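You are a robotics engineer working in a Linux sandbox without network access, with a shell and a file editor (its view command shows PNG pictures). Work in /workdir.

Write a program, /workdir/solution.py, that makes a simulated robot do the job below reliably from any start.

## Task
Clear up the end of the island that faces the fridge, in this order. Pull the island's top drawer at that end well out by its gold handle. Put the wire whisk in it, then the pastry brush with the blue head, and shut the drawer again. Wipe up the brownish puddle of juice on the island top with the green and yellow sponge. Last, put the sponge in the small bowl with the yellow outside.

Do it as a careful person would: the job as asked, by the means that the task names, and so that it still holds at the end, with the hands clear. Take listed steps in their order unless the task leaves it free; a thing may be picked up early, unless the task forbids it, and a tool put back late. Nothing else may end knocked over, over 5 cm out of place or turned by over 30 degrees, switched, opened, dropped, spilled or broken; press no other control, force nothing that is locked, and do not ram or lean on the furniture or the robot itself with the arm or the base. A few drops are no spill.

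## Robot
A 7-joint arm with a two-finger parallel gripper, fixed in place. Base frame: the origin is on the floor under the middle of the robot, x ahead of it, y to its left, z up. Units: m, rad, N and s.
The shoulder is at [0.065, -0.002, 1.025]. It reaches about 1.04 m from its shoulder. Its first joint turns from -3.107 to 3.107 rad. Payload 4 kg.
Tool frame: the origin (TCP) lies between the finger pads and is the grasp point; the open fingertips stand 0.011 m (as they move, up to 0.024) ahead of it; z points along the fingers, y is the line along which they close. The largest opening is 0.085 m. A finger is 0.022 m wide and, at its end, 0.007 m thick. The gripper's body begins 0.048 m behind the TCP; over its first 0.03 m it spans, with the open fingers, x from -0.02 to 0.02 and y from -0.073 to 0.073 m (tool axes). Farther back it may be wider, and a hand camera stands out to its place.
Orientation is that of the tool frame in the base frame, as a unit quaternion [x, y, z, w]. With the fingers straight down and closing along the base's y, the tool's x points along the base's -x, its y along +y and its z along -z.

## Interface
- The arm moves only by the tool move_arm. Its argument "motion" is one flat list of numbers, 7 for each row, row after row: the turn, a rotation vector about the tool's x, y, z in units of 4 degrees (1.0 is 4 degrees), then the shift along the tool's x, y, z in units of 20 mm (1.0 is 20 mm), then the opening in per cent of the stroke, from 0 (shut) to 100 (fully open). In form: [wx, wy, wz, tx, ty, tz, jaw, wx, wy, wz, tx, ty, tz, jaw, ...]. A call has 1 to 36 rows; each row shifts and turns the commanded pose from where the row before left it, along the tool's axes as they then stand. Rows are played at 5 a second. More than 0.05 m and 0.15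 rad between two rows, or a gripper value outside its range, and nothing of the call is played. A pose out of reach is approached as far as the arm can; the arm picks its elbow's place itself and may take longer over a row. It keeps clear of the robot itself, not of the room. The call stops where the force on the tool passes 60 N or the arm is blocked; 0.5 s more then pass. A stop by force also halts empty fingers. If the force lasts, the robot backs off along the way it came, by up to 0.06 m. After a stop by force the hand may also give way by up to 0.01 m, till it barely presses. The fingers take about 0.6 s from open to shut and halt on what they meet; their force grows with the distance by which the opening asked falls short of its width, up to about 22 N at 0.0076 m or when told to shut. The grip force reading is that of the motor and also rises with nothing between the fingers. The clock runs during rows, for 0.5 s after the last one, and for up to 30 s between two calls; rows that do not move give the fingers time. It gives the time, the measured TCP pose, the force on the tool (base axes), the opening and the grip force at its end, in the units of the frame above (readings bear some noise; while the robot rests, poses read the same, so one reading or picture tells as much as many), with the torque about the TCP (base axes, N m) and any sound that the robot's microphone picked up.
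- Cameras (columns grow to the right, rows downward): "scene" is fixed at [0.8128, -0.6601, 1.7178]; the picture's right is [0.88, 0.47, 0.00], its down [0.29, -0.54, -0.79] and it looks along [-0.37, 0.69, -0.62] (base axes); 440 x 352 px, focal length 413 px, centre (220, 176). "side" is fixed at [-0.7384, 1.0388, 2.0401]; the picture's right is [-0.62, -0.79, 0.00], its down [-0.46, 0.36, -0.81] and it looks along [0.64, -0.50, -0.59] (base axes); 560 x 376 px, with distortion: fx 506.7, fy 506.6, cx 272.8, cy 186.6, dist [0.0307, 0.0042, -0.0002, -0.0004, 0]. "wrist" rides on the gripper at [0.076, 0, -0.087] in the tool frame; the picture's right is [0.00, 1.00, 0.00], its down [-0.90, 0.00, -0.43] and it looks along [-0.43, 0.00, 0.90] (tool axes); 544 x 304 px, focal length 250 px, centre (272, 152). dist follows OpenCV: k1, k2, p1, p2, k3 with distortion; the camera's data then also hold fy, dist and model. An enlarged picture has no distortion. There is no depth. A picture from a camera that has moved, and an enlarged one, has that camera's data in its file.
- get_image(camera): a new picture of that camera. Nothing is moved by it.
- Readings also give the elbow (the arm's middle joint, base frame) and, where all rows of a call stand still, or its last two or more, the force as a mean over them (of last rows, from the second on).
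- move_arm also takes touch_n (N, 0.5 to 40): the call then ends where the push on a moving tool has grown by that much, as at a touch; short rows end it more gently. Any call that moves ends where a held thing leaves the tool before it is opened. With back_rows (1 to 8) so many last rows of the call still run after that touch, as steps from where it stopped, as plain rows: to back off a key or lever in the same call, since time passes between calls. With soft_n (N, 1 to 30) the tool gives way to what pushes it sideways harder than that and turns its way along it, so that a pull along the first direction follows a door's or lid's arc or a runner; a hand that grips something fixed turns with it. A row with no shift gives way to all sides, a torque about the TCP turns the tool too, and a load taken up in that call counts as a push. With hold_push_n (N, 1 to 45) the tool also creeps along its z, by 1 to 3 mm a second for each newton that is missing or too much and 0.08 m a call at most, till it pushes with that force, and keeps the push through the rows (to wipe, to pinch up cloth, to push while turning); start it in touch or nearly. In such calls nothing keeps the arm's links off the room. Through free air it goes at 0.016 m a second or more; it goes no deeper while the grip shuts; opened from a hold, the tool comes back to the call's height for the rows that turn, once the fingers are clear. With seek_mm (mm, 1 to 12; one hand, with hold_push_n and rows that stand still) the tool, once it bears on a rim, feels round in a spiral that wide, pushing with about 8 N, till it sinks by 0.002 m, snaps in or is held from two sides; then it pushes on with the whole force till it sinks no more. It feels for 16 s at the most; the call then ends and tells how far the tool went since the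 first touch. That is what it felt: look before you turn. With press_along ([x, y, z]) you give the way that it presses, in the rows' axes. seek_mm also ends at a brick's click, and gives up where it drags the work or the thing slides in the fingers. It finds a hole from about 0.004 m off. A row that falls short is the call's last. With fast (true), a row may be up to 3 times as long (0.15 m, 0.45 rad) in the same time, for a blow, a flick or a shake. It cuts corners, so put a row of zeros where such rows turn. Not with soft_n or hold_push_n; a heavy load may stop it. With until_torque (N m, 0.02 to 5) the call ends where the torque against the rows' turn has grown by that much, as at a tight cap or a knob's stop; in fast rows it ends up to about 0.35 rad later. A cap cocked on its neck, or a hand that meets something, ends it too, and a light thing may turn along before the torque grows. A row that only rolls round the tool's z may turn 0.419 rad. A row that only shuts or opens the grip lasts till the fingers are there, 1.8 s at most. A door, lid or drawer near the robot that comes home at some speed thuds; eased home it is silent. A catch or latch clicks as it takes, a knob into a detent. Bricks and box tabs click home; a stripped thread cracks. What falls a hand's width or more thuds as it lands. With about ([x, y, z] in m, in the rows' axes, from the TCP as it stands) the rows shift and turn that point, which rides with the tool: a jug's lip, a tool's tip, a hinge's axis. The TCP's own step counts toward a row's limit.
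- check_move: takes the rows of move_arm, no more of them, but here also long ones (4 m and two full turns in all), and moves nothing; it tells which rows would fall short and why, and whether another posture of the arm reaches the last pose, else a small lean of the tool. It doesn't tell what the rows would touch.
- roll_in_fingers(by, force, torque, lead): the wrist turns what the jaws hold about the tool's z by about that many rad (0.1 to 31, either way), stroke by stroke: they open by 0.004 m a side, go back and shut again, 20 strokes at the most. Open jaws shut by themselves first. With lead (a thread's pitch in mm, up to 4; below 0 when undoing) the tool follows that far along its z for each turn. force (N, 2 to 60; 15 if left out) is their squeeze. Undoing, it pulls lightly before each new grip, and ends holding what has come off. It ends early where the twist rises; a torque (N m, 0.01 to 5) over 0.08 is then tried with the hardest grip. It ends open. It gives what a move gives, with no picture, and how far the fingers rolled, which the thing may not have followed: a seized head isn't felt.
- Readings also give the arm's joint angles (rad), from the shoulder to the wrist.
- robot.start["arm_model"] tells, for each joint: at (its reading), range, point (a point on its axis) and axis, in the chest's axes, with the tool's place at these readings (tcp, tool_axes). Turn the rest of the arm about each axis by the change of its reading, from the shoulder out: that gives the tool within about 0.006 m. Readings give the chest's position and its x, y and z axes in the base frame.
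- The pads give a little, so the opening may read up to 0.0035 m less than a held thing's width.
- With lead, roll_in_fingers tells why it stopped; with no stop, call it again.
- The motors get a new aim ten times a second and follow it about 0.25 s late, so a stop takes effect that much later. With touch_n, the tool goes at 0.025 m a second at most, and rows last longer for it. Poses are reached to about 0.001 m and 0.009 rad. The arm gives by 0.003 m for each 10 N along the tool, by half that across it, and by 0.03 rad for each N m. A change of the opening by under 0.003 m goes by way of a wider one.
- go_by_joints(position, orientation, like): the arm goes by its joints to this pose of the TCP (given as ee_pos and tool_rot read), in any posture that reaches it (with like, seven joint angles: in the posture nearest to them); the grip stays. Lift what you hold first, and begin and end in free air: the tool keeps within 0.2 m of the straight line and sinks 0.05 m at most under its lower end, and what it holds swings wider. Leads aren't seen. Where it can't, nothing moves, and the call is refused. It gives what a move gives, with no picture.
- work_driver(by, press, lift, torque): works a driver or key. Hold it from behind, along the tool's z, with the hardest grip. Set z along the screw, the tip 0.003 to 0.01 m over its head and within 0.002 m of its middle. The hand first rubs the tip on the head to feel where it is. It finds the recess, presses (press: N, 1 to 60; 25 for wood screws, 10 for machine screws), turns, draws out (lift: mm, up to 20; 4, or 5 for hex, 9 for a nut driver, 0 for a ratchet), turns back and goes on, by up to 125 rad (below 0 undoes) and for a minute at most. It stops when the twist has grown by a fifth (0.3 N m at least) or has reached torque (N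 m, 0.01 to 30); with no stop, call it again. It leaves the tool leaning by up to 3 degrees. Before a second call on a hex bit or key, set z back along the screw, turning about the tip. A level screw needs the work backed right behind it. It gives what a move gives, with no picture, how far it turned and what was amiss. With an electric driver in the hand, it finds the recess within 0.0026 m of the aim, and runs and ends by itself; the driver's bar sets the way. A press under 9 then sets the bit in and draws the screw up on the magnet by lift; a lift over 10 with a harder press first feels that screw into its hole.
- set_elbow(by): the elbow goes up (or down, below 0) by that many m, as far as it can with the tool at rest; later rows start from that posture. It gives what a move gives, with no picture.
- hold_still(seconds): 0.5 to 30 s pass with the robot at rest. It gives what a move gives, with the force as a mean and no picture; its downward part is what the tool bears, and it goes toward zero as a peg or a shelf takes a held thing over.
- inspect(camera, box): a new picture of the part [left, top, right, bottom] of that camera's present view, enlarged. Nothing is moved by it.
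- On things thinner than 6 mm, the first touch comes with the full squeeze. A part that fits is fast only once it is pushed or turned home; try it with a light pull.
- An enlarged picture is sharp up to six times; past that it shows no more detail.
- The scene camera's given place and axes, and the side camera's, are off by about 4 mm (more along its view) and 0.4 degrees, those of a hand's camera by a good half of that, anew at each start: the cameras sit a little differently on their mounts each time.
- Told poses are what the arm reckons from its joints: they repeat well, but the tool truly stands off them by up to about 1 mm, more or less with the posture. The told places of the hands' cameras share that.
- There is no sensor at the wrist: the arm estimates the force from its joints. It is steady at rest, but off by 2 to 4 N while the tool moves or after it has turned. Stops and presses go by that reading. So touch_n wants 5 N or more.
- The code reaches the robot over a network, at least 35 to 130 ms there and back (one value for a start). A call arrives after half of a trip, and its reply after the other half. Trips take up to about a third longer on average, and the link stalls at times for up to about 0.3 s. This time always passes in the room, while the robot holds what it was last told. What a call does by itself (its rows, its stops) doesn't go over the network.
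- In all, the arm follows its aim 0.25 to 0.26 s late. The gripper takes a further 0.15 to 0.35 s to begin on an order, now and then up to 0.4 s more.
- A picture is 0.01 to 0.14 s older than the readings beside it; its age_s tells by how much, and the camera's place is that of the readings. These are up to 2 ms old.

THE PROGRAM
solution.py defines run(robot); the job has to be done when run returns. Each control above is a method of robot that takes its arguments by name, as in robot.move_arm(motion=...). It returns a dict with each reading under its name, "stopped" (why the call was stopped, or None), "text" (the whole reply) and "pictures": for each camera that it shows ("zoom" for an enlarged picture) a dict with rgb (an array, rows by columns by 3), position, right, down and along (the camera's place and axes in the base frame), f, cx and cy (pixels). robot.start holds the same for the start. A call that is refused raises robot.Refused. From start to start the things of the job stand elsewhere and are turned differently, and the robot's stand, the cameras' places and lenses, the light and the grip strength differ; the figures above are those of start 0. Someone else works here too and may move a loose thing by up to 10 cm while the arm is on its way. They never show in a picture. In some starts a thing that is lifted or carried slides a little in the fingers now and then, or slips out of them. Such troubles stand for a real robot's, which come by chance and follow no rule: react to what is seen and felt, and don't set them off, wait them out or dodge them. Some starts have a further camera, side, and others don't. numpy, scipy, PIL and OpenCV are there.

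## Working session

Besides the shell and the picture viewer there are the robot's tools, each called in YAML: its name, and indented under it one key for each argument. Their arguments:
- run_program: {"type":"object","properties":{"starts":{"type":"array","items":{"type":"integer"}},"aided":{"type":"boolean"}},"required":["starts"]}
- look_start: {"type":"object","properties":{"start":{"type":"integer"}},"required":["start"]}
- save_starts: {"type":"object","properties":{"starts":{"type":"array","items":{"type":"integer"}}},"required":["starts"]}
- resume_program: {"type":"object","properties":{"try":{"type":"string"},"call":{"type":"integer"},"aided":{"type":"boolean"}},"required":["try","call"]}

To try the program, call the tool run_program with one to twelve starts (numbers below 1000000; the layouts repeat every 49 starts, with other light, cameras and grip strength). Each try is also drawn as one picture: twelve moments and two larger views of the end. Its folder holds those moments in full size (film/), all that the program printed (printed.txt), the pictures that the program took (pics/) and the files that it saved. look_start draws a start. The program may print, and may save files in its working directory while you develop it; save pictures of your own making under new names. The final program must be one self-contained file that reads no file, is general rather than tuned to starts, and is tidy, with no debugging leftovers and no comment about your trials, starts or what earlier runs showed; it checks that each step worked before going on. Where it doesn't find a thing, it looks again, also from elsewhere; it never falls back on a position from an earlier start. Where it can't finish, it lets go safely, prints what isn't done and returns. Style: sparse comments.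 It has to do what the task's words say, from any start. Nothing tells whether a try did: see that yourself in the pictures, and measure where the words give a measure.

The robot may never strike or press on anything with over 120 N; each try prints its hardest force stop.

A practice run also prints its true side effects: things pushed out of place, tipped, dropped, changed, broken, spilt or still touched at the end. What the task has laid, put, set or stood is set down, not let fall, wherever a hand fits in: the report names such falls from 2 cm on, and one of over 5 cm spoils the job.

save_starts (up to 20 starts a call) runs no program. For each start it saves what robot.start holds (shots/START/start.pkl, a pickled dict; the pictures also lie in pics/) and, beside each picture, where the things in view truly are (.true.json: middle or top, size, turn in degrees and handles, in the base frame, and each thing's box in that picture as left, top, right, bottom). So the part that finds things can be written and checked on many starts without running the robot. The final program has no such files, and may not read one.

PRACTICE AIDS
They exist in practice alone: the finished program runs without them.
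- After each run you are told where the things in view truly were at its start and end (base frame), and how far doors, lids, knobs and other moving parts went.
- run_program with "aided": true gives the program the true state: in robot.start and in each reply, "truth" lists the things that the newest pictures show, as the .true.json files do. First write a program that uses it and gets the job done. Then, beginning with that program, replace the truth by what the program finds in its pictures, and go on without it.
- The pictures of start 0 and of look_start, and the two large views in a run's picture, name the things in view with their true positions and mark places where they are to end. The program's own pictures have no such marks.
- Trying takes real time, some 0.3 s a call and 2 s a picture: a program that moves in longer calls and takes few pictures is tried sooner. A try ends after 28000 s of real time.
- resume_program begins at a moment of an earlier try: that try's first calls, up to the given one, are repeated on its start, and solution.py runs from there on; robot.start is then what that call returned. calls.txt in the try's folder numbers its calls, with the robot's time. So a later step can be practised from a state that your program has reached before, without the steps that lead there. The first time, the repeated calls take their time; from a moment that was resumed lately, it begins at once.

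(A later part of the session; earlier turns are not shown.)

```bash
cd /workdir; ls; ls dev dev/src; wc -l dev/src/*; ls runs | tail -20
```

```text
dev
pics
runs
shots
solution.py
start0
dev:
cal.pkl
common.py
data.py
e1.py
e2.py
e3.py
e4.py
e5.py
kin0.py
lib0.py
m_scene.png
m_side.png
m_wrist.png
mk.sh
mont.py
mos.py
p.out
pv.py
r1.py
rbase.py
src
t10.py
t11.py
t12.py
t13.py
t14.py
t2.py
t3.py
t4.py
t5.py
t6.py
t7.py
t8.py
t9.py
tab.py
tr.py
v.png

dev/src:
a_motion.py
b_view.py
c_find.py
d_things.py
e_job.py
z_devlog.py
  337 dev/src/a_motion.py
  240 dev/src/b_view.py
  217 dev/src/c_find.py
  176 dev/src/d_things.py
  509 dev/src/e_job.py
   34 dev/src/z_devlog.py
 1513 total
009_start45
009_start7
010_start9
011_start9
012_start5
012_start9
013_start11
013_start12
013_start14
013_start15
013_start4
013_start7
013_start8
013_start9
014_start11
014_start4
014_start8
014_start9
015_start5
015_start8
```

```bash
cd /workdir/dev; cat src/a_motion.py
```

```text
"""Clear up the island's end: whisk and brush into the drawer, wipe the juice, sponge into the bowl."""
import copy
import itertools
from dataclasses import dataclass
from typing import Callable

import cv2
import numpy as np
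from scipy import ndimage, optimize, spatial
from scipy.spatial.transform import Rotation

UP = np.array([0.0, 0.0, 1.0])
STROKE = 0.085
CAMERA_AT = np.array([0.076, 0.0, -0.087])
CAMERA_TILT = 25.4


class Trouble(Exception):
    """A step did not work."""


class Missing(Trouble):
    """A thing is nowhere to be seen."""


class Slipped(Trouble):
    """A thing has left the fingers."""


# ---------------------------------------------------------------- geometry

def unit(v):
    v = np.asarray(v, float)
    return v / np.linalg.norm(v)


def level(v):
    return np.array([v[0], v[1], 0.0])


def at_height(p, z):
    return np.array([p[0], p[1], z])


def turn(axis, degrees):
    return Rotation.from_rotvec(unit(axis) * np.radians(degrees)).as_matrix()


def frame(z, x):
    z = unit(z)
    x = unit(x - z * (x @ z))
    return np.c_[x, np.cross(z, x), z]


def lying(axis):
    """Axes of a thing that lies with its x along this axis."""
    return frame(np.cross(axis, np.cross(UP, axis)), axis)


def between(a, b, n):
    """n poses in even steps after pose a, up to pose b."""
    w = Rotation.from_matrix(a[1].T @ b[1]).as_rotvec()
    parts = np.arange(1, n + 1) / n
    turns = Rotation.from_rotvec(parts[:, None] * w).as_matrix()
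    return [(a[0] + (b[0] - a[0]) * k, a[1] @ t) for k, t in zip(parts, turns)]


class Box:
    """A box with rounded edges, which also serves as a rod or a ball."""

    def __init__(self, low, high, origin=np.zeros(3), axes=np.eye(3), radius=0.0):
        self.low, self.high = np.array(low, float), np.array(high, float)
        self.origin, self.axes, self.radius = origin, axes, radius

    def distance(self, points):
        local = (points - self.origin) @ self.axes
        x, y, z = np.moveaxis(np.maximum(self.low - local, local - self.high), -1, 0)
        outside = np.sqrt(np.maximum(x, 0) ** 2 + np.maximum(y, 0) ** 2 + np.maximum(z, 0) ** 2)
        return outside + np.minimum(np.maximum(np.maximum(x, y), z), 0) - self.radius


class Balls:
    """Balls (x, y, z, radius) that are set at a pose."""

    def __init__(self, balls, origin, axes):
        self.centres, self.radii, self.axes = origin + balls[:, :3] @ axes.T, balls[:, 3], axes

    def distance(self, points):
        return (np.linalg.norm(points[..., None, :] - self.centres, axis=-1) - self.radii).min(-1)

    def reach(self, direction):
        return (self.centres @ direction + self.radii).max()

    def room(self, shapes, shift=(0, 0, 0)):
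        """Least distance to the shapes while the balls are moved by shift."""
        steps = np.linspace(0, 1, int(np.linalg.norm(shift) / 0.015) + 1)[:, None, None]
        return clearance(self.centres + steps * np.asarray(shift), self.radii, shapes).min()


def clearance(centres, radii, boxes):
    least = np.full(centres.shape[:-1], 1.0)
    for box in boxes:
        least = np.minimum(least, box.distance(centres))
    return (least - radii).min(-1)


# ---------------------------------------------------------------- the robot's own shape

PLATE = Box([-0.095, -0.135, 0.0], [0.162, 0.214, 0.74])
MAST = Box([-0.06, 0.167, 0.0], [-0.06, 0.167, 1.5], radius=0.035)
HEAD = Box([-0.04, 0.19, 1.54], [-0.04, 0.19, 1.54], radius=0.12)
FOOT = Box([0.06, 0.0, 0.0], [0.06, 0.0, 1.025], radius=0.07)


def tip_reach(width):
    """How far the fingertips stand ahead of the TCP at this opening."""
    return np.sqrt(0.0575 ** 2 - (width / 2 - 0.0055) ** 2) - 0.0331


def hand_balls(width):
    """The hand as balls (x, y, z, radius) in the tool frame."""
    tip, half, swing = tip_reach(width), width / 2, 0.8 * (1 - width / STROKE)
    joint = np.array([half + 0.0257, tip - 0.0575, 0.006])
    knuckle = np.array([0.0306 + 0.0317 * np.cos(swing - 0.12), 0.0317 * np.sin(swing - 0.12) - 0.083, 0.007])
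    finger = [(half + 0.004, tip - 0.004, 0.004), (half + 0.005, tip - 0.018, 0.005),
              (half + 0.009, tip - 0.036, 0.008), *np.linspace(joint, knuckle, 4)]
    balls = [(x, side * y, z, r) for y, z, r in finger for side in (1, -1) for x in (0.007, -0.007)]
    balls += [(0, 0, -0.07, 0.022), (0, 0, -0.105, 0.039), (0, 0, -0.14, 0.042), (0, 0, -0.18, 0.046),
              (0, 0, -0.22, 0.046), (0, 0, -0.26, 0.048), (0.082, 0, -0.1, 0.022), (-0.04, 0, -0.125, 0.022),
              (0.055, 0.025, -0.17, 0.025), (0.055, -0.025, -0.17, 0.025)]
    return np.array(balls)


class Chain:
    """Kinematics of the arm, for many postures at once."""

    ARM_RADII = np.array([0.055, 0.055, 0.055, 0.075, 0.055, 0.05, 0.05, 0.065])

    def __init__(self, start):
        model, chest = start["arm_model"], np.array(start["chest position"])
        self.rest = np.array(model["at"])
        self.low, self.high = np.array(model["range"]).T
        self.points = np.array(model["point"]) + chest
        self.axes = np.array([unit(a) for a in model["axis"]])
        self.tcp = np.array(model["tcp"]) + chest
        self.tool = Rotation.from_quat(start["tool_rot"]).as_matrix()
        self.shoulder = at_height(self.points[0], self.points[1][2])

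    def forward(self, q):
        change = (np.atleast_2d(q) - self.rest)[:, :, None, None]
        rot, shift = np.tile(np.eye(3), (len(change), 1, 1)), np.zeros((len(change), 3))
        points, axes = [], []
        for k, (point, axis) in enumerate(zip(self.points, self.axes)):
            points.append(rot @ point + shift)
            axes.append(rot @ axis)
            cross = np.cross(np.eye(3), axis)
            rot = rot @ (np.eye(3) + np.sin(change[:, k]) * cross + (1 - np.cos(change[:, k])) * (cross @ cross))
            shift = points[-1] - rot @ point
        return np.stack(points, 1), np.stack(axes, 1), rot @ self.tcp + shift, rot @ self.tool

    def solve(self, q, position, rot, rounds):
        for left in range(rounds, -1, -1):
            points, axes, p, r = self.forward(q)
            miss = np.c_[position - p, 0.3 * Rotation.from_matrix(rot @ r.transpose(0, 2, 1)).as_rotvec()]
            if not left:
                return q, np.linalg.norm(miss, axis=1)
            jac = np.concatenate([np.cross(axes, p[:, None] - points), 0.3 * axes], 2)
            step = (jac @ np.linalg.solve(jac.transpose(0, 2, 1) @ jac + 2e-4 * np.eye(6), miss[:, :, None]))[:, :, 0]
            q = np.clip(q + step / np.maximum(1, 2 * np.abs(step).max(1, keepdims=True)), self.low, self.high)

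    def margin(self, q):
        return np.minimum(q - self.low, self.high - q).min(-1)

    def room(self, q, boxes, hand=None):
        """Least distance of the arm to the boxes and to the robot; the hand's too if its balls are given."""
        points, _, p, r = self.forward(q)
        shoulder, elbow, wrist = points[:, 1], points[:, 3], points[:, 5]
        arm = np.stack([shoulder + (elbow - shoulder) * k for k in (0.35, 0.55, 0.75, 1)]
                       + [elbow + (wrist - elbow) * k for k in (0.25, 0.5, 0.75, 1)], 1)
        least = clearance(arm, self.ARM_RADII, [PLATE, MAST, HEAD, *boxes])
        bulk = p[:, None] + np.array([[0, 0, -0.03], [0.03, 0, -0.1], [0.02, 0, -0.19]]) @ r.transpose(0, 2, 1)
        least = np.minimum(least, clearance(bulk, 0.07, [PLATE, MAST, HEAD, FOOT]))
        least = np.minimum(least, np.linalg.norm(bulk[:, :, None] - arm[:, None, :3], axis=-1).min((1, 2)) - 0.125)
        if hand is not None:
            least = np.minimum(least, clearance(p[:, None] + hand[:, :3] @ r.transpose(0, 2, 1), hand[:, 3], boxes))
        return least


# ---------------------------------------------------------------- motion

class Arm:
    def __init__(self, robot):
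        self.robot = robot
        self.chain = Chain(robot.start)
        self.random = np.random.default_rng(0)
        self.note(robot.start)
        self.opening = min(self.width, STROKE)

    def note(self, reply):
        self.p = np.array(reply["ee_pos"])
        self.rot = Rotation.from_quat(reply["tool_rot"]).as_matrix()
        self.q = np.array(reply["joint angles"])
        self.force = np.array(reply["ft_force"])
        self.width, self.squeeze = reply["gripper_width"], reply["grip_force"]
        self.short = "out of reach" in reply["text"]
        self.stopped = reply["stopped"]
        return not (self.short or self.stopped)

    def rows(self, way, step, swing):
        rows, last = [], (self.p, self.rot)
        for goal in way:
            angle = Rotation.from_matrix(last[1].T @ goal[1]).magnitude()
            count = int(max(np.linalg.norm(goal[0] - last[0]) / step, angle / swing)) + 1
            for pose in between(last, goal, count):
                spin = Rotation.from_matrix(last[1].T @ pose[1]).as_rotvec(degrees=True) / 4
                rows.append([*spin, *(last[1].T @ (pose[0] - last[0]) / 0.02), 100 * (self.opening / STROKE)])
                last = pose
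        return np.array(rows)

    def follow(self, way, step=0.035, swing=0.13, **options):
        """Go through the poses; tells whether the last one was reached."""
        rows = self.rows(way, step, swing)
        return all(self.note(self.robot.move_arm(motion=rows[k:k + 36].ravel().tolist(), **options))
                   for k in range(0, len(rows), 36))

    def move(self, p, rot=None, **options):
        return self.follow([(p, self.rot if rot is None else rot)], **options)

    def can_follow(self, way):
        rows = self.rows(way, 0.12, 0.45)[:36]
        return "fall short" not in self.robot.check_move(motion=rows.ravel().tolist())["text"]

    def grip(self, opening):
        self.opening = float(np.clip(opening, 0, STROKE))
        self.note(self.robot.move_arm(motion=[0, 0, 0, 0, 0, 0, 100 * (self.opening / STROKE)] * 2))

    def rank(self, ways, costs, boxes, seeds=10, stay=False):
        """Rate equally long ways of poses; gives (cost, index, first posture) of those that can be gone, best first."""
        chain = self.chain
        if not ways:
            return []
        seeds = 1 if stay else seeds
        index = np.repeat(np.arange(len(ways)), seeds)
        places = np.array([[pose[0] for pose in way] for way in ways])
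        turns = np.array([[pose[1] for pose in way] for way in ways])
        q = self.random.normal([0, 0.6, 0, 1.3, 0, 1.0, 0], [0.4, 0.3, 0.6, 0.3, 0.9, 0.4, 1.7], (len(index), 7))
        toward = places[index, 0] - chain.shoulder
        q[:, 0] += np.arctan2(toward[:, 1], toward[:, 0])
        q[::seeds] = self.q
        q = np.clip(q, chain.low, chain.high)
        first, margin, room = None, np.full(len(q), 1.0), np.full(len(q), 1.0)
        for k in range(places.shape[1]):
            q, miss = chain.solve(q, places[index, k], turns[index, k], 5 if k else 25)
            first = q if first is None else first
            margin, room = np.minimum(margin, chain.margin(q)), np.minimum(room, chain.room(q, boxes))
            keep = (miss < 0.002) & (margin > 0.03) & (room > 0)
            q, first, index, margin, room = q[keep], first[keep], index[keep], margin[keep], room[keep]
            if not len(q):
                return []
        total = (np.array(costs)[index] + 12 * np.maximum(0, 0.5 - margin) ** 2 + 40 * np.maximum(0, 0.05 - room)
                 + 0.1 * np.linalg.norm(first - self.q, axis=1) + 0.2 * np.abs(first[:, 2]) + 0.5 * (first[:, 5] < 0))
        best = {}
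        for k in np.argsort(total):
            best.setdefault(index[k], (total[k], index[k], first[k]))
        return list(best.values())

    def route(self, goal, boxes):
        """Corner postures of a clear path to the goal, from two random trees that grow toward each other."""
        chain, start, hand = self.chain, self.q, hand_balls(max(self.width, self.opening))
        ends = chain.room(np.array([start, goal]), boxes, hand) - 0.004

        def free(a, b):
            q = np.linspace(a, b, int(np.abs(b - a).max() / 0.04) + 2)
            need = np.minimum(ends[0] + 0.04 * np.abs(q - start).max(1), ends[1] + 0.04 * np.abs(q - goal).max(1))
            return (chain.room(q, boxes, hand) > np.minimum(need, 0.035)).all()

        def nearest(tree, q):
            return min(tree, key=lambda branch: np.abs(branch[-1] - q).sum())

        path, trees = [start, goal], [[[start]], [[goal]]]
        for k in range(0 if free(start, goal) else 1500):
            path = None
            aim = start + (goal - start) * self.random.uniform() + self.random.normal(0, 0.3 + k / 800, 7)
            aim = np.clip(aim, chain.low + 0.15, chain.high - 0.15)
            branch = nearest(trees[k % 2], aim)
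            new = branch[-1] + (aim - branch[-1]) * min(1, 0.4 / np.linalg.norm(aim - branch[-1]))
            if free(branch[-1], new):
                trees[k % 2].append(branch + [new])
                other = nearest(trees[1 - k % 2], new)
                if free(new, other[-1]):
                    path = (branch + [new] + other[::-1])[::-1 if k % 2 else 1]
                    break
        if path is None:
            return None
        path = [q for a, b in zip(path, path[1:]) for q in np.linspace(a, b, 5)[1:]]
        corners = [start]
        while path:
            k = next(k for k in range(len(path) - 1, -1, -1) if k == 0 or free(corners[-1], path[k]))
            corners.append(path[k])
            path = path[k + 1:]
        return corners

    def settle(self, q):
        """Take up the posture q, which is close by."""
        _, _, p, rot = self.chain.forward(q)
        try:
            return self.note(self.robot.go_by_joints(
                position=p[0].tolist(), orientation=Rotation.from_matrix(rot[0]).as_quat().tolist(), like=q.tolist()))
        except self.robot.Refused:
            return np.linalg.norm(self.p - p[0]) < 0.01

    def travel(self, goal, boxes):
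        """Take the empty hand through free air to a posture."""
        corners = self.route(goal, boxes)
        if corners is None:
            return False
        for a, b in zip(corners, corners[1:]):
            stages = np.linspace(a, b, int(np.abs((b - a) * [1, 1, 1, 1, 0.8, 0.8, 0.4]).max() / 0.8) + 2)
            for before, q in zip(stages, stages[1:]):
                _, _, p, rot = self.chain.forward(np.linspace(before, q, 5)[1:])
                arrived = self.follow(list(zip(p, rot)))
                if self.stopped or ((not arrived or np.abs(self.q - q).max() > 0.12) and not self.settle(q)):
                    return False
        return True

    def begin(self, ways, costs, boxes, seeds=10, on_the_way=None):
        """Go to the first pose of the best way; gives its index."""
        for _, index, q in self.rank(ways, costs, boxes, seeds)[:5]:
            if self.travel(q, on_the_way or boxes):
                return index
        raise Trouble("the arm finds no way there")


def camera_pose(target, along, distance, picture_up):
    """Tool pose that shows the target a little above the middle of the hand camera's picture."""
    rot = frame(along, picture_up) @ turn([0, 1, 0], CAMERA_TILT - 6)
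    return target - unit(along) * distance - rot @ CAMERA_AT, rot
```

```bash
cd /workdir/dev; cat src/b_view.py src/c_find.py
```

```text
# ---------------------------------------------------------------- pictures

class Grid:
    """A raster of points on a plane."""

    def __init__(self, centre, half, step, across=(1.0, 0.0, 0.0), along=None):
        self.centre, self.step = np.array(centre, float), step
        self.across = np.array(across, float)
        self.along = np.cross(UP, across) if along is None else along
        self.half = np.round(np.broadcast_to(half, 2) / step).astype(int)
        self.x, self.y = np.meshgrid(*[np.arange(-n, n + 1) * step for n in self.half])
        self.points = self.centre + self.x[..., None] * self.across + self.y[..., None] * self.along

    def place(self, column, row):
        return self.centre + self.step * ((column - self.half[0]) * self.across + (row - self.half[1]) * self.along)


class View:
    """A picture with its camera."""

    def __init__(self, picture):
        self.rgb = np.ascontiguousarray(picture["rgb"])
        self.position = np.array(picture["position"], float)
        self.axes = np.array([picture["right"], picture["down"], picture["along"]], float)
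        self.focal = np.array([picture["f"], picture.get("fy", picture["f"])])
        self.middle = np.array([picture["cx"], picture["cy"]]) - 0.5
        self.barrel = picture["dist"][0] if "dist" in picture else 0.0
        self.open = np.ones(self.rgb.shape[:2], np.uint8)

    def project(self, points):
        local = (points - self.position) @ self.axes.T
        flat = np.clip(local[..., :2] / np.maximum(local[..., 2:], 1e-4), -20, 20)
        return flat * (1 + self.barrel * np.minimum((flat ** 2).sum(-1, keepdims=True), 2)) * self.focal + self.middle

    def rays(self, pixels):
        flat = (np.asarray(pixels, float) - self.middle) / self.focal
        return flat / (1 + self.barrel * (flat ** 2).sum(-1, keepdims=True)) @ self.axes[:2] + self.axes[2]

    def onto(self, pixels, z):
        rays = self.rays(pixels)
        return self.position + rays * (z - self.position[2]) / np.minimum(rays[..., 2:], -1e-3)

    def mounted(self, offset):
        """This view with its camera shifted and turned along its own axes."""
        other = copy.copy(self)
        other.position = self.position + offset[:3] @ self.axes
        other.axes = Rotation.from_rotvec(offset[3:]).as_matrix() @ self.axes
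        return other

    def outline(self, points):
        return cv2.fillConvexPoly(np.zeros_like(self.open), cv2.convexHull(self.project(points).astype(np.int32)), 1)

    def hide(self, balls):
        corners = np.array(list(itertools.product((1, -1), repeat=3)))[:, None] @ balls.axes.T
        self.open = self.open & ~self.outline((balls.centres + (balls.radii[:, None] + 0.002) * corners).reshape(-1, 3))

    def hide_fingers(self, p, rot, width):
        balls = hand_balls(width)
        for side in (1, -1):
            self.hide(Balls(balls[(balls[:, 2] > -0.098) & (side * balls[:, 1] > 0)], p, rot))
        return self

    def sample(self, points, image=None):
        """The picture's values at a raster of points, and which of these are in sight."""
        at = self.project(points).astype(np.float32)
        image = (self.rgb if image is None else image).astype(np.float32)
        return (cv2.remap(image, at, None, cv2.INTER_LINEAR, borderMode=cv2.BORDER_REPLICATE),
                cv2.remap(self.open, at, None, cv2.INTER_NEAREST) > 0)


def blur(image, sigma):
    return cv2.GaussianBlur(np.asarray(image, np.float32), (0, 0), sigma)


def tones(rgb):
    """Logarithms of brightness, of red over green and of green over blue."""
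    r, g, b = np.moveaxis(np.log(np.asarray(rgb, np.float32) + 8), -1, 0)
    return g, r - g, g - b


def blobs(mask, least):
    labels, count = ndimage.label(mask, np.ones((3, 3)))
    sizes = np.bincount(labels.ravel(), minlength=count + 1)[1:]
    return [labels == k + 1 for k in np.argsort(-sizes) if sizes[k] >= least]


def morph(mask, operation, size):
    kernel = cv2.getStructuringElement(cv2.MORPH_ELLIPSE, (size, size))
    return cv2.morphologyEx(mask.astype(np.uint8), operation, kernel) > 0


class Colours:
    """A picture's tones, measured against those of its ground."""

    def __init__(self, rgb, ground=True):
        own = tones(rgb)
        ground = ground & (own[1] > -0.2)
        self.ground = [np.median(tone[ground]) if ground.any() else 0 for tone in own]
        self.light, self.red, self.yellow = (tone - usual for tone, usual in zip(own, self.ground))
        self.green = (self.red < -0.24) & (self.yellow > -0.12)
        self.blue = (blur(self.yellow, 0.8) < -0.3) & (self.red < -0.04) & (self.light > -1.5)
        self.bright_yellow = (self.yellow > 0.45) & (np.abs(self.red - 0.04) < 0.2) & (self.light > -1.1)

    def greyness(self):
        loss = (-self.yellow - 0.02) / np.clip(0.55 * self.ground[2], 0.05, 0.2)
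        return np.clip(loss, 0, 1) * ~morph(self.blue | self.green, cv2.MORPH_DILATE, 5)

    def woodenness(self):
        return np.clip((self.red - 0.02) / 0.07, 0, 1)

    def sponginess(self):
        return self.green | ((self.yellow > 0.22) & (self.red < 0.04) & ~self.bright_yellow)


# ---------------------------------------------------------------- the island

def agreement(views, grid):
    """Per point, how alike the views' fine patterns are, summed over their pairs, and the number of pairs."""
    details = []
    for view in views:
        grey, seen = view.sample(grid.points, blur(view.rgb.mean(2), 0.8))
        detail = blur(grey, 0.7) - blur(grey, 2.5)
        details.append((detail / np.sqrt(blur(detail ** 2, 3) + 1.5), seen))
    total, pairs = np.zeros(grid.x.shape), np.zeros(grid.x.shape)
    for (a, seen_a), (b, seen_b) in itertools.combinations(details, 2):
        total += a * b * (seen_a & seen_b)
        pairs += seen_a & seen_b
    return total, pairs


def top_height(views, centre):
    """The height at which the stone's pattern is the same in all views."""
    best = centre[2]
    for span, step in ((0.12, 0.006), (0.006, 0.001)):
        heights = best + np.arange(-span, span + step / 2, step)
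        best = max(heights, key=lambda z: agreement(views, Grid(at_height(centre, z), 0.25, 0.003))[0].sum())
    return best


def mount_offset(views, centre):
    """How the hand camera sits on its mount, from specks of the stone seen in several views."""
    grid, matches = Grid(centre, 0.3, 0.0015), []
    for pair in itertools.combinations(views, 2):
        total, pairs = agreement(pair, Grid(centre, 0.3, 0.003))
        stone = ndimage.binary_erosion((pairs > 0) & (blur(total, 5) > 0.1), iterations=4).astype(np.uint8)
        greys = [view.sample(grid.points)[0].mean(2) for view in pair]
        a, b = (np.clip(128 + 400 * (blur(g, 1) / (blur(g, 7) + 1) - 1), 0, 255).astype(np.uint8) for g in greys)
        specks = cv2.goodFeaturesToTrack(a, 200, 0.01, 10, mask=cv2.resize(stone, a.shape[::-1]))
        if specks is not None:
            found, good, _ = cv2.calcOpticalFlowPyrLK(a, b, specks, None, winSize=(17, 17), maxLevel=1)
            good = good.ravel() > 0
            matches.append([(view, view.project(grid.place(at[good, :, 0], at[good, :, 1])))
                            for view, at in zip(pair, (specks, found))])
    play = np.array([0.0025] * 3 + [0.004] * 3)

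    def misfit(x):
        gaps = [np.subtract(*[view.mounted(x * play).onto(pixels, centre[2])[:, :2] for view, pixels in match])
                for match in matches]
        return np.concatenate([0.2 * x] + [gap.ravel() / 0.004 for gap in gaps])

    x = optimize.least_squares(misfit, np.zeros(6), loss="soft_l1", f_scale=0.1).x
    return x * play if np.abs(x).max() < 4 else np.zeros(6)


def rough_corner(views, centre, stand):
    """The right-angled corner, turned to the robot, that best holds the stone: its place and the front's direction."""
    grid = Grid(centre, 0.55, 0.003)
    total, pairs = agreement(views, grid)
    vote = blur((total - 0.25 * pairs) / np.maximum(pairs, 1), 1.5)[::2, ::2]
    points, best = grid.points[::2, ::2].reshape(-1, 3) - centre, (0, None, None)
    bins = np.arange(-0.8, 0.8, 0.005)
    for degrees in range(-70, 71):
        u = turn(UP, degrees - 45) @ unit(level(centre - stand))
        v = np.cross(UP, u)
        votes = np.histogram2d(points @ u, points @ v, [bins, bins], weights=vote.ravel())[0]
        held = votes[::-1, ::-1].cumsum(0).cumsum(1)[::-1, ::-1]
        i, j = np.unravel_index(held.argmax(), held.shape)
        if held[i, j] > best[0]:
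            best = held[i, j], centre + u * bins[i] + v * bins[j], u
    return best[1:] if best[0] > 300 else None


def sharpest_line(views, start, along, length, play, inward):
    """The straight edge next to a level line, from views that look out over it: a point, its direction, its strength."""
    grid = Grid(start + along * length / 2, (length / 2, play + 0.004), 0.001, along, inward)
    steps, seen_by = np.zeros(grid.x.shape), np.zeros(grid.x.shape)
    for view in views:
        rgb, seen = view.sample(grid.points)
        seen = ndimage.binary_erosion(seen, iterations=3, border_value=1)
        light, red, yellow = (np.gradient(cv2.GaussianBlur(t, (0, 0), 8, sigmaY=1), axis=0) for t in tones(rgb))
        weight = seen * (1.0 if (view.position - start) @ inward > 0 else 0.15)
        steps += weight * np.sqrt(np.sqrt(light ** 2 + 9 * red ** 2 + 2 * yellow ** 2))
        seen_by += weight
    steps -= seen_by * steps.sum() / max(seen_by.sum(), 1)
    columns = np.arange(0, steps.shape[1], 4)
    ends = np.array(list(itertools.product(np.arange(4, steps.shape[0] - 4, 0.5), repeat=2)))
    rows = ends[:, :1] + (ends[:, 1:] - ends[:, :1]) * columns / columns[-1]
    score = ndimage.map_coordinates(steps, [rows, np.broadcast_to(columns, rows.shape)], order=1).mean(1)
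    a, b = grid.place(0, ends[score.argmax(), 0]), grid.place(columns[-1], ends[score.argmax(), 1])
    return a, unit(b - a), score.max()


@dataclass
class Island:
    """The top's corner; u runs along the side with the drawers, v from that side into the island."""
    corner: np.ndarray
    u: np.ndarray
    size: tuple = (3.0, 1.0)

    def __post_init__(self):
        self.v = np.cross(UP, self.u)
        self.axes = np.c_[self.u, self.v, UP]
        self.top = self.corner[2]

    def point(self, u, v, z=0.0):
        return self.corner + self.axes @ [u, v, z]

    def local(self, points):
        return (points - self.corner) @ self.axes

    def holds(self, points, margin=0.0):
        at = self.local(points)[..., :2]
        return ((at > margin) & (at < np.subtract(self.size, margin))).all(-1)

    def box(self, low, high):
        return Box(low, high, self.corner, self.axes)


def find_island(views, centre, stand):
    rough = rough_corner(views, centre, stand)
    if rough is None:
        return None
    corner, u = rough[0] + 0.012 * (rough[1] + np.cross(UP, rough[1])), rough[1]
    on_front, u, front = sharpest_line(views, corner, u, 0.55, 0.045, np.cross(UP, u))
    on_end, v, end = sharpest_line(views, corner, np.cross(UP, u), 0.4, 0.04, u)
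    if min(front, end) < 0.03 or abs(u @ v) > 0.04:
        return None
    return Island(on_front + u * ((on_end + 0.15 * v - on_front) @ u), u)


# ---------------------------------------------------------------- finding the things

USUAL_TOP = 0.9
SPONGE_SIZE = np.array([0.09, 0.06, 0.032])
BOWL_RADIUS, BOWL_HEIGHT = 0.075, 0.068


@dataclass
class Sighting:
    """Where a thing lies on a surface; a utensil's axis points from its handle to its head."""
    place: np.ndarray
    axis: np.ndarray
    score: float = 1.0


class Map(Colours):
    """A view laid flat on a level plane above a surface."""

    def __init__(self, view, surface, height, step, centre=None, half=0.42):
        centre = surface.point(0.36, 0.34) if centre is None else centre
        self.surface = surface
        self.grid = Grid(at_height(centre, surface.top + height), half, step, surface.u)
        self.rgb, self.seen = view.sample(self.grid.points)
        self.on_top = self.seen & surface.holds(self.grid.points)
        super().__init__(self.rgb, self.on_top)

    def juice(self):
        return (blur(self.red, 0.7) > 0.1) & (blur(self.yellow, 0.7) > 0.09) & self.on_top & ~self.bright_yellow

    def strip(self, image, pose, xs, ys):
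        """The image along a strip at pose (column, row, angle); xs and ys in metres."""
        x, y = np.meshgrid(np.divide(xs, self.grid.step), np.divide(ys, self.grid.step))
        c, s = np.cos(pose[2]), np.sin(pose[2])
        return ndimage.map_coordinates(image, [pose[1] + s * x + c * y, pose[0] + c * x - s * y], order=1)

    def sighting(self, pose, score):
        axis = np.cos(pose[2]) * self.grid.across + np.sin(pose[2]) * self.grid.along
        return Sighting(at_height(self.grid.place(*pose[:2]), self.surface.top), axis, score)


def guess_work_place(view, shoulder):
    """Where the colours of sponge, brush and bowl gather within reach, at a worktop's usual height."""
    colours, spots = Colours(blur(view.rgb, 0.7)), []
    for name, least, most in (("green", 0.0015, 0.012), ("blue", 0.0002, 0.004), ("bright_yellow", 0.0003, 0.015)):
        for blob in blobs(morph(getattr(colours, name), cv2.MORPH_CLOSE, 3), 6)[:40]:
            pixel = np.array(ndimage.center_of_mass(blob)[::-1])
            place, right, below = view.onto(pixel + [[0, 0], [1, 0], [0, 1]], USUAL_TOP + 0.02)
            area = blob.sum() * np.linalg.norm(np.cross(right - place, below - place))
            if least < area < most and 0.24 < np.linalg.norm(level(place - shoulder)) < 1.1:
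                spots.append((name, place))
    groups = []
    for name, place in sorted(spots, key=lambda spot: np.linalg.norm(spot[1] - shoulder)):
        nearest_last = sorted(spots, key=lambda spot: -np.linalg.norm(spot[1] - place))
        if name == "green":
            groups.append({n: p for n, p in nearest_last if np.linalg.norm(p - place) < 0.55})
    group = max(groups, key=len, default={})
    if len(group) < 2:
        return None
    return at_height((group["green"] + group.get("blue", group["green"])) / 2, USUAL_TOP)


def climb(score, pose):
    simplex = np.array(pose, float) + np.r_[np.zeros((1, 3)), np.diag([1.5, 1.5, 0.05])]
    result = optimize.minimize(lambda x: -score(x), pose, method="Nelder-Mead",
                               options={"initial_simplex": simplex, "xatol": 0.002, "maxfev": 200})
    return result.x, -result.fun


def find_whisk(view, surface):
    """Its steel handle is a grey rod; the wires tell its way round. The place is the handle's middle."""
    flat = Map(view, surface, 0.014, 0.0015)
    grey, light = blur(flat.greyness() * flat.seen, 0.6), flat.light * flat.seen
    coarse = blur(grey, 1)[::2, ::2]
    x, y = np.meshgrid(*[np.arange(-22, 23) * 0.003] * 2)
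    angles, rods = np.radians(np.arange(0, 180, 6)), []
    for angle in angles:
        along, across = x * np.cos(angle) + y * np.sin(angle), y * np.cos(angle) - x * np.sin(angle)
        band = ((np.abs(along) < 0.055) & (np.abs(across) < 0.007)).astype(np.float32)
        middle = cv2.filter2D(coarse, -1, band / band.sum())
        aside = np.round([7 * np.cos(angle), -7 * np.sin(angle)]).astype(int)
        rods.append(middle - np.maximum(np.roll(middle, aside, (0, 1)), np.roll(middle, -aside, (0, 1))))
    fit = np.max(rods, 0) * flat.on_top[::2, ::2]
    length = np.linspace(-0.054, 0.054, 37)

    def rod(pose):
        return (flat.strip(grey, pose, length, np.linspace(-0.008, 0.008, 7)).mean()
                - flat.strip(grey, pose, length, [-0.015, -0.012, 0.012, 0.015]).mean()
                - 0.15 * flat.strip(grey, pose, [-0.07, -0.064, 0.064, 0.07], [-0.006, 0.006]).mean())

    def wires(pose):
        patch = flat.strip(light, pose, np.arange(0.075, 0.19, 0.0015), np.arange(-0.021, 0.0211, 0.0015))
        across = np.abs(np.diff(ndimage.uniform_filter1d(patch, 5, 1), 2, 0))
        along = np.abs(np.diff(ndimage.uniform_filter1d(patch, 5, 0), 2, 1))
        return (across.mean() - along.mean()) / (across.mean() + along.mean() + 0.02)

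    found = []
    for _ in range(4):
        row, column = np.unravel_index(fit.argmax(), fit.shape)
        if fit[row, column] < 0.25:
            break
        pose, score = climb(rod, [2 * column, 2 * row, angles[np.argmax([r[row, column] for r in rods])]])
        pose = max(pose, pose + [0, 0, np.pi], key=wires)
        in_sight = flat.strip(flat.seen.astype(float), pose, np.linspace(-0.065, 0.14, 20), [-0.015, 0.015]).mean()
        if score > 0.25 and wires(pose) > 0.08 and in_sight > 0.9:
            found.append(flat.sighting(pose, score + wires(pose)))
        cv2.circle(fit, (int(column), int(row)), 14, 0, -1)
    return max(found, key=lambda s: s.score, default=None)


def find_brush(view, surface):
    """The blue head with the wooden handle that leads away from it. The place is the brush's middle."""
    flat = Map(view, surface, 0.008, 0.0015)
    length, found = np.linspace(-0.095, 0.035, 40), []
    for head in blobs(morph(flat.blue & flat.seen, cv2.MORPH_CLOSE, 5), 350)[:4]:
        shape = blur(np.where(head, 1, np.where(flat.on_top, flat.woodenness(), 0.3)), 0.8)
        blueness = blur(head, 1.5)

        def handle(pose):
            return (flat.strip(shape, pose, length, np.linspace(-0.008, 0.008, 5)).mean()
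                    - flat.strip(shape, pose, length, [-0.016, -0.013, 0.013, 0.016]).mean())

        def whole(pose):
            return handle(pose) + flat.strip(blueness, pose, np.linspace(0.047, 0.103, 15), [-0.017, 0, 0.017]).mean()

        row, column = ndimage.center_of_mass(head)
        back = 0.075 / flat.grid.step
        pose, score = climb(whole, max(([column - back * np.cos(a), row - back * np.sin(a), a]
                                        for a in np.radians(np.arange(0, 360, 3))), key=whole))
        if head.sum() < 1600 and handle(pose) > 0.25 and surface.holds(flat.grid.place(*pose[:2]), -0.01):
            found.append(flat.sighting(pose, score))
    return max(found, key=lambda s: s.score, default=None)


def find_sponge(view, surface):
    """Its green face, or else its outline where it lies with the yellow face up."""
    flat = Map(view, surface, SPONGE_SIZE[2], 0.0015)
    near_top = flat.seen & surface.holds(flat.grid.points, -0.04)
    for worth, mask in ((1.0, flat.green), (0.5, flat.sponginess())):
        for blob in blobs(morph(morph(mask & near_top, cv2.MORPH_CLOSE, 5), cv2.MORPH_OPEN, 5), 1200):
            (column, row), size, degrees = cv2.minAreaRect(cv2.findNonZero(blob.astype(np.uint8)))
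            off = np.abs(np.sort(size)[::-1] * flat.grid.step - SPONGE_SIZE[:2]).max()
            if off < 0.014 / worth and blob.sum() > 0.8 * size[0] * size[1]:
                return flat.sighting([column, row, np.radians(degrees + 90 * (size[0] < size[1]))], worth - 10 * off)
    return None


def yellow_outside(views, place):
    """The share of yellow round a bowl's rim at this place, in the view that shows most of it."""
    grid = Grid(place + UP * BOWL_HEIGHT, 0.2, 0.002)
    ring = np.abs(np.hypot(grid.x, grid.y) - BOWL_RADIUS) < 0.016
    samples = (view.sample(grid.points) for view in views)
    return max((Colours(rgb, seen).bright_yellow & seen)[ring].mean() for rgb, seen in samples)


def find_rims(view, surface, centre=None, half=0.42):
    """White discs of the small bowl's size; the score is the share of the rim that shows."""
    flat = Map(view, surface, BOWL_HEIGHT, 0.002, centre, half)
    grey = np.where(flat.seen & ~morph(flat.green, cv2.MORPH_DILATE, 5), flat.greyness(), np.nan)
    slopes = np.nan_to_num(np.gradient(blur(grey, 0.7))).astype(np.float32)
    offsets = np.mgrid[-42:43, -42:43] * 0.002
    ring = np.exp(-((np.hypot(*offsets) - BOWL_RADIUS + 0.003) / 0.003) ** 2)
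    fit = flat.surface.holds(flat.grid.points) * sum(cv2.filter2D(slope, -1, -ring * offset)
                                                     for slope, offset in zip(slopes, offsets))
    for _ in range(4):
        row, column = np.unravel_index(fit.argmax(), fit.shape)
        inside, outside = np.concatenate([flat.strip(grey, [column, row, angle], BOWL_RADIUS + np.r_[-0.009, 0.004], 0)
                                          for angle in np.radians(np.arange(0, 360, 5))]).T
        sharp = (inside - outside > 0.35).mean()
        if sharp > max(0.33, 0.75 * np.isfinite(inside - outside).mean()):
            yield flat.sighting([column, row, 0], sharp)
        cv2.circle(fit, (int(column), int(row)), 25, 0, -1)


def find_puddle(view, surface):
    """Points of the largest broad patch of brown, if all of it is in sight."""
    flat = Map(view, surface, 0.001, 0.002)
    for blob in blobs(morph(flat.juice() & surface.holds(flat.grid.points, 0.012), cv2.MORPH_OPEN, 5), 300):
        whole = flat.seen[morph(blob, cv2.MORPH_DILATE, 5)].all()
        if whole and ndimage.distance_transform_edt(blob).max() > 8 and np.median(flat.red[blob]) < 0.35:
            return flat.grid.points[blob]
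    return None


def bare_spots(view, surface):
    """Places near the front edge where nothing lies, the barest first."""
    flat = Map(view, surface, 0.0, 0.002)
    odd = morph((np.abs(blur(flat.red, 1)) > 0.07) | (np.abs(blur(flat.yellow, 1)) > 0.1), cv2.MORPH_OPEN, 7)
    room = ndimage.distance_transform_edt(flat.on_top & ~odd) * (surface.local(flat.grid.points)[..., 1] < 0.2)
    spots = []
    while room.max() * flat.grid.step > 0.035 and len(spots) < 8:
        row, column = np.unravel_index(room.argmax(), room.shape)
        spots.append(flat.grid.place(column, row))
        cv2.circle(room, (int(column), int(row)), 25, 0, -1)
    return spots


def find_bar(view, island, out):
    """The topmost level gold bar nearest to the island's end, as seen against an upright plane so far out."""
    grid = Grid(island.point(0.45, -out, -0.17), (0.42, 0.125), 0.001, island.u, -UP)
    rgb, seen = view.sample(grid.points)
    gold = morph((blur(Colours(rgb, seen).yellow, 0.8) > 0.11) & seen, cv2.MORPH_CLOSE, 5)
    bars = []
    for blob in blobs(cv2.morphologyEx(gold.astype(np.uint8), cv2.MORPH_OPEN, np.ones((1, 61), np.uint8)), 500):
        rows, columns = np.nonzero(blob)
        whole = seen[morph(blob, cv2.MORPH_DILATE, 5)].all()
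        if whole and 100 < np.ptp(columns) < 220 and np.ptp(rows) < 40:
            bars.append(grid.place(columns.mean(), rows.mean()))
    return min(bars, key=lambda p: island.local(p) @ [1, 0, -1], default=None)


def cross_rays(origins, points):
    """Where lines of sight meet, and how far the worst of them passes by."""
    across = [np.eye(3) - np.outer(unit(p - o), unit(p - o)) for o, p in zip(origins, points)]
    meet = np.linalg.solve(sum(across), sum(a @ o for a, o in zip(across, origins)))
    return meet, max(np.linalg.norm(a @ (meet - o)) for a, o in zip(across, origins))
```

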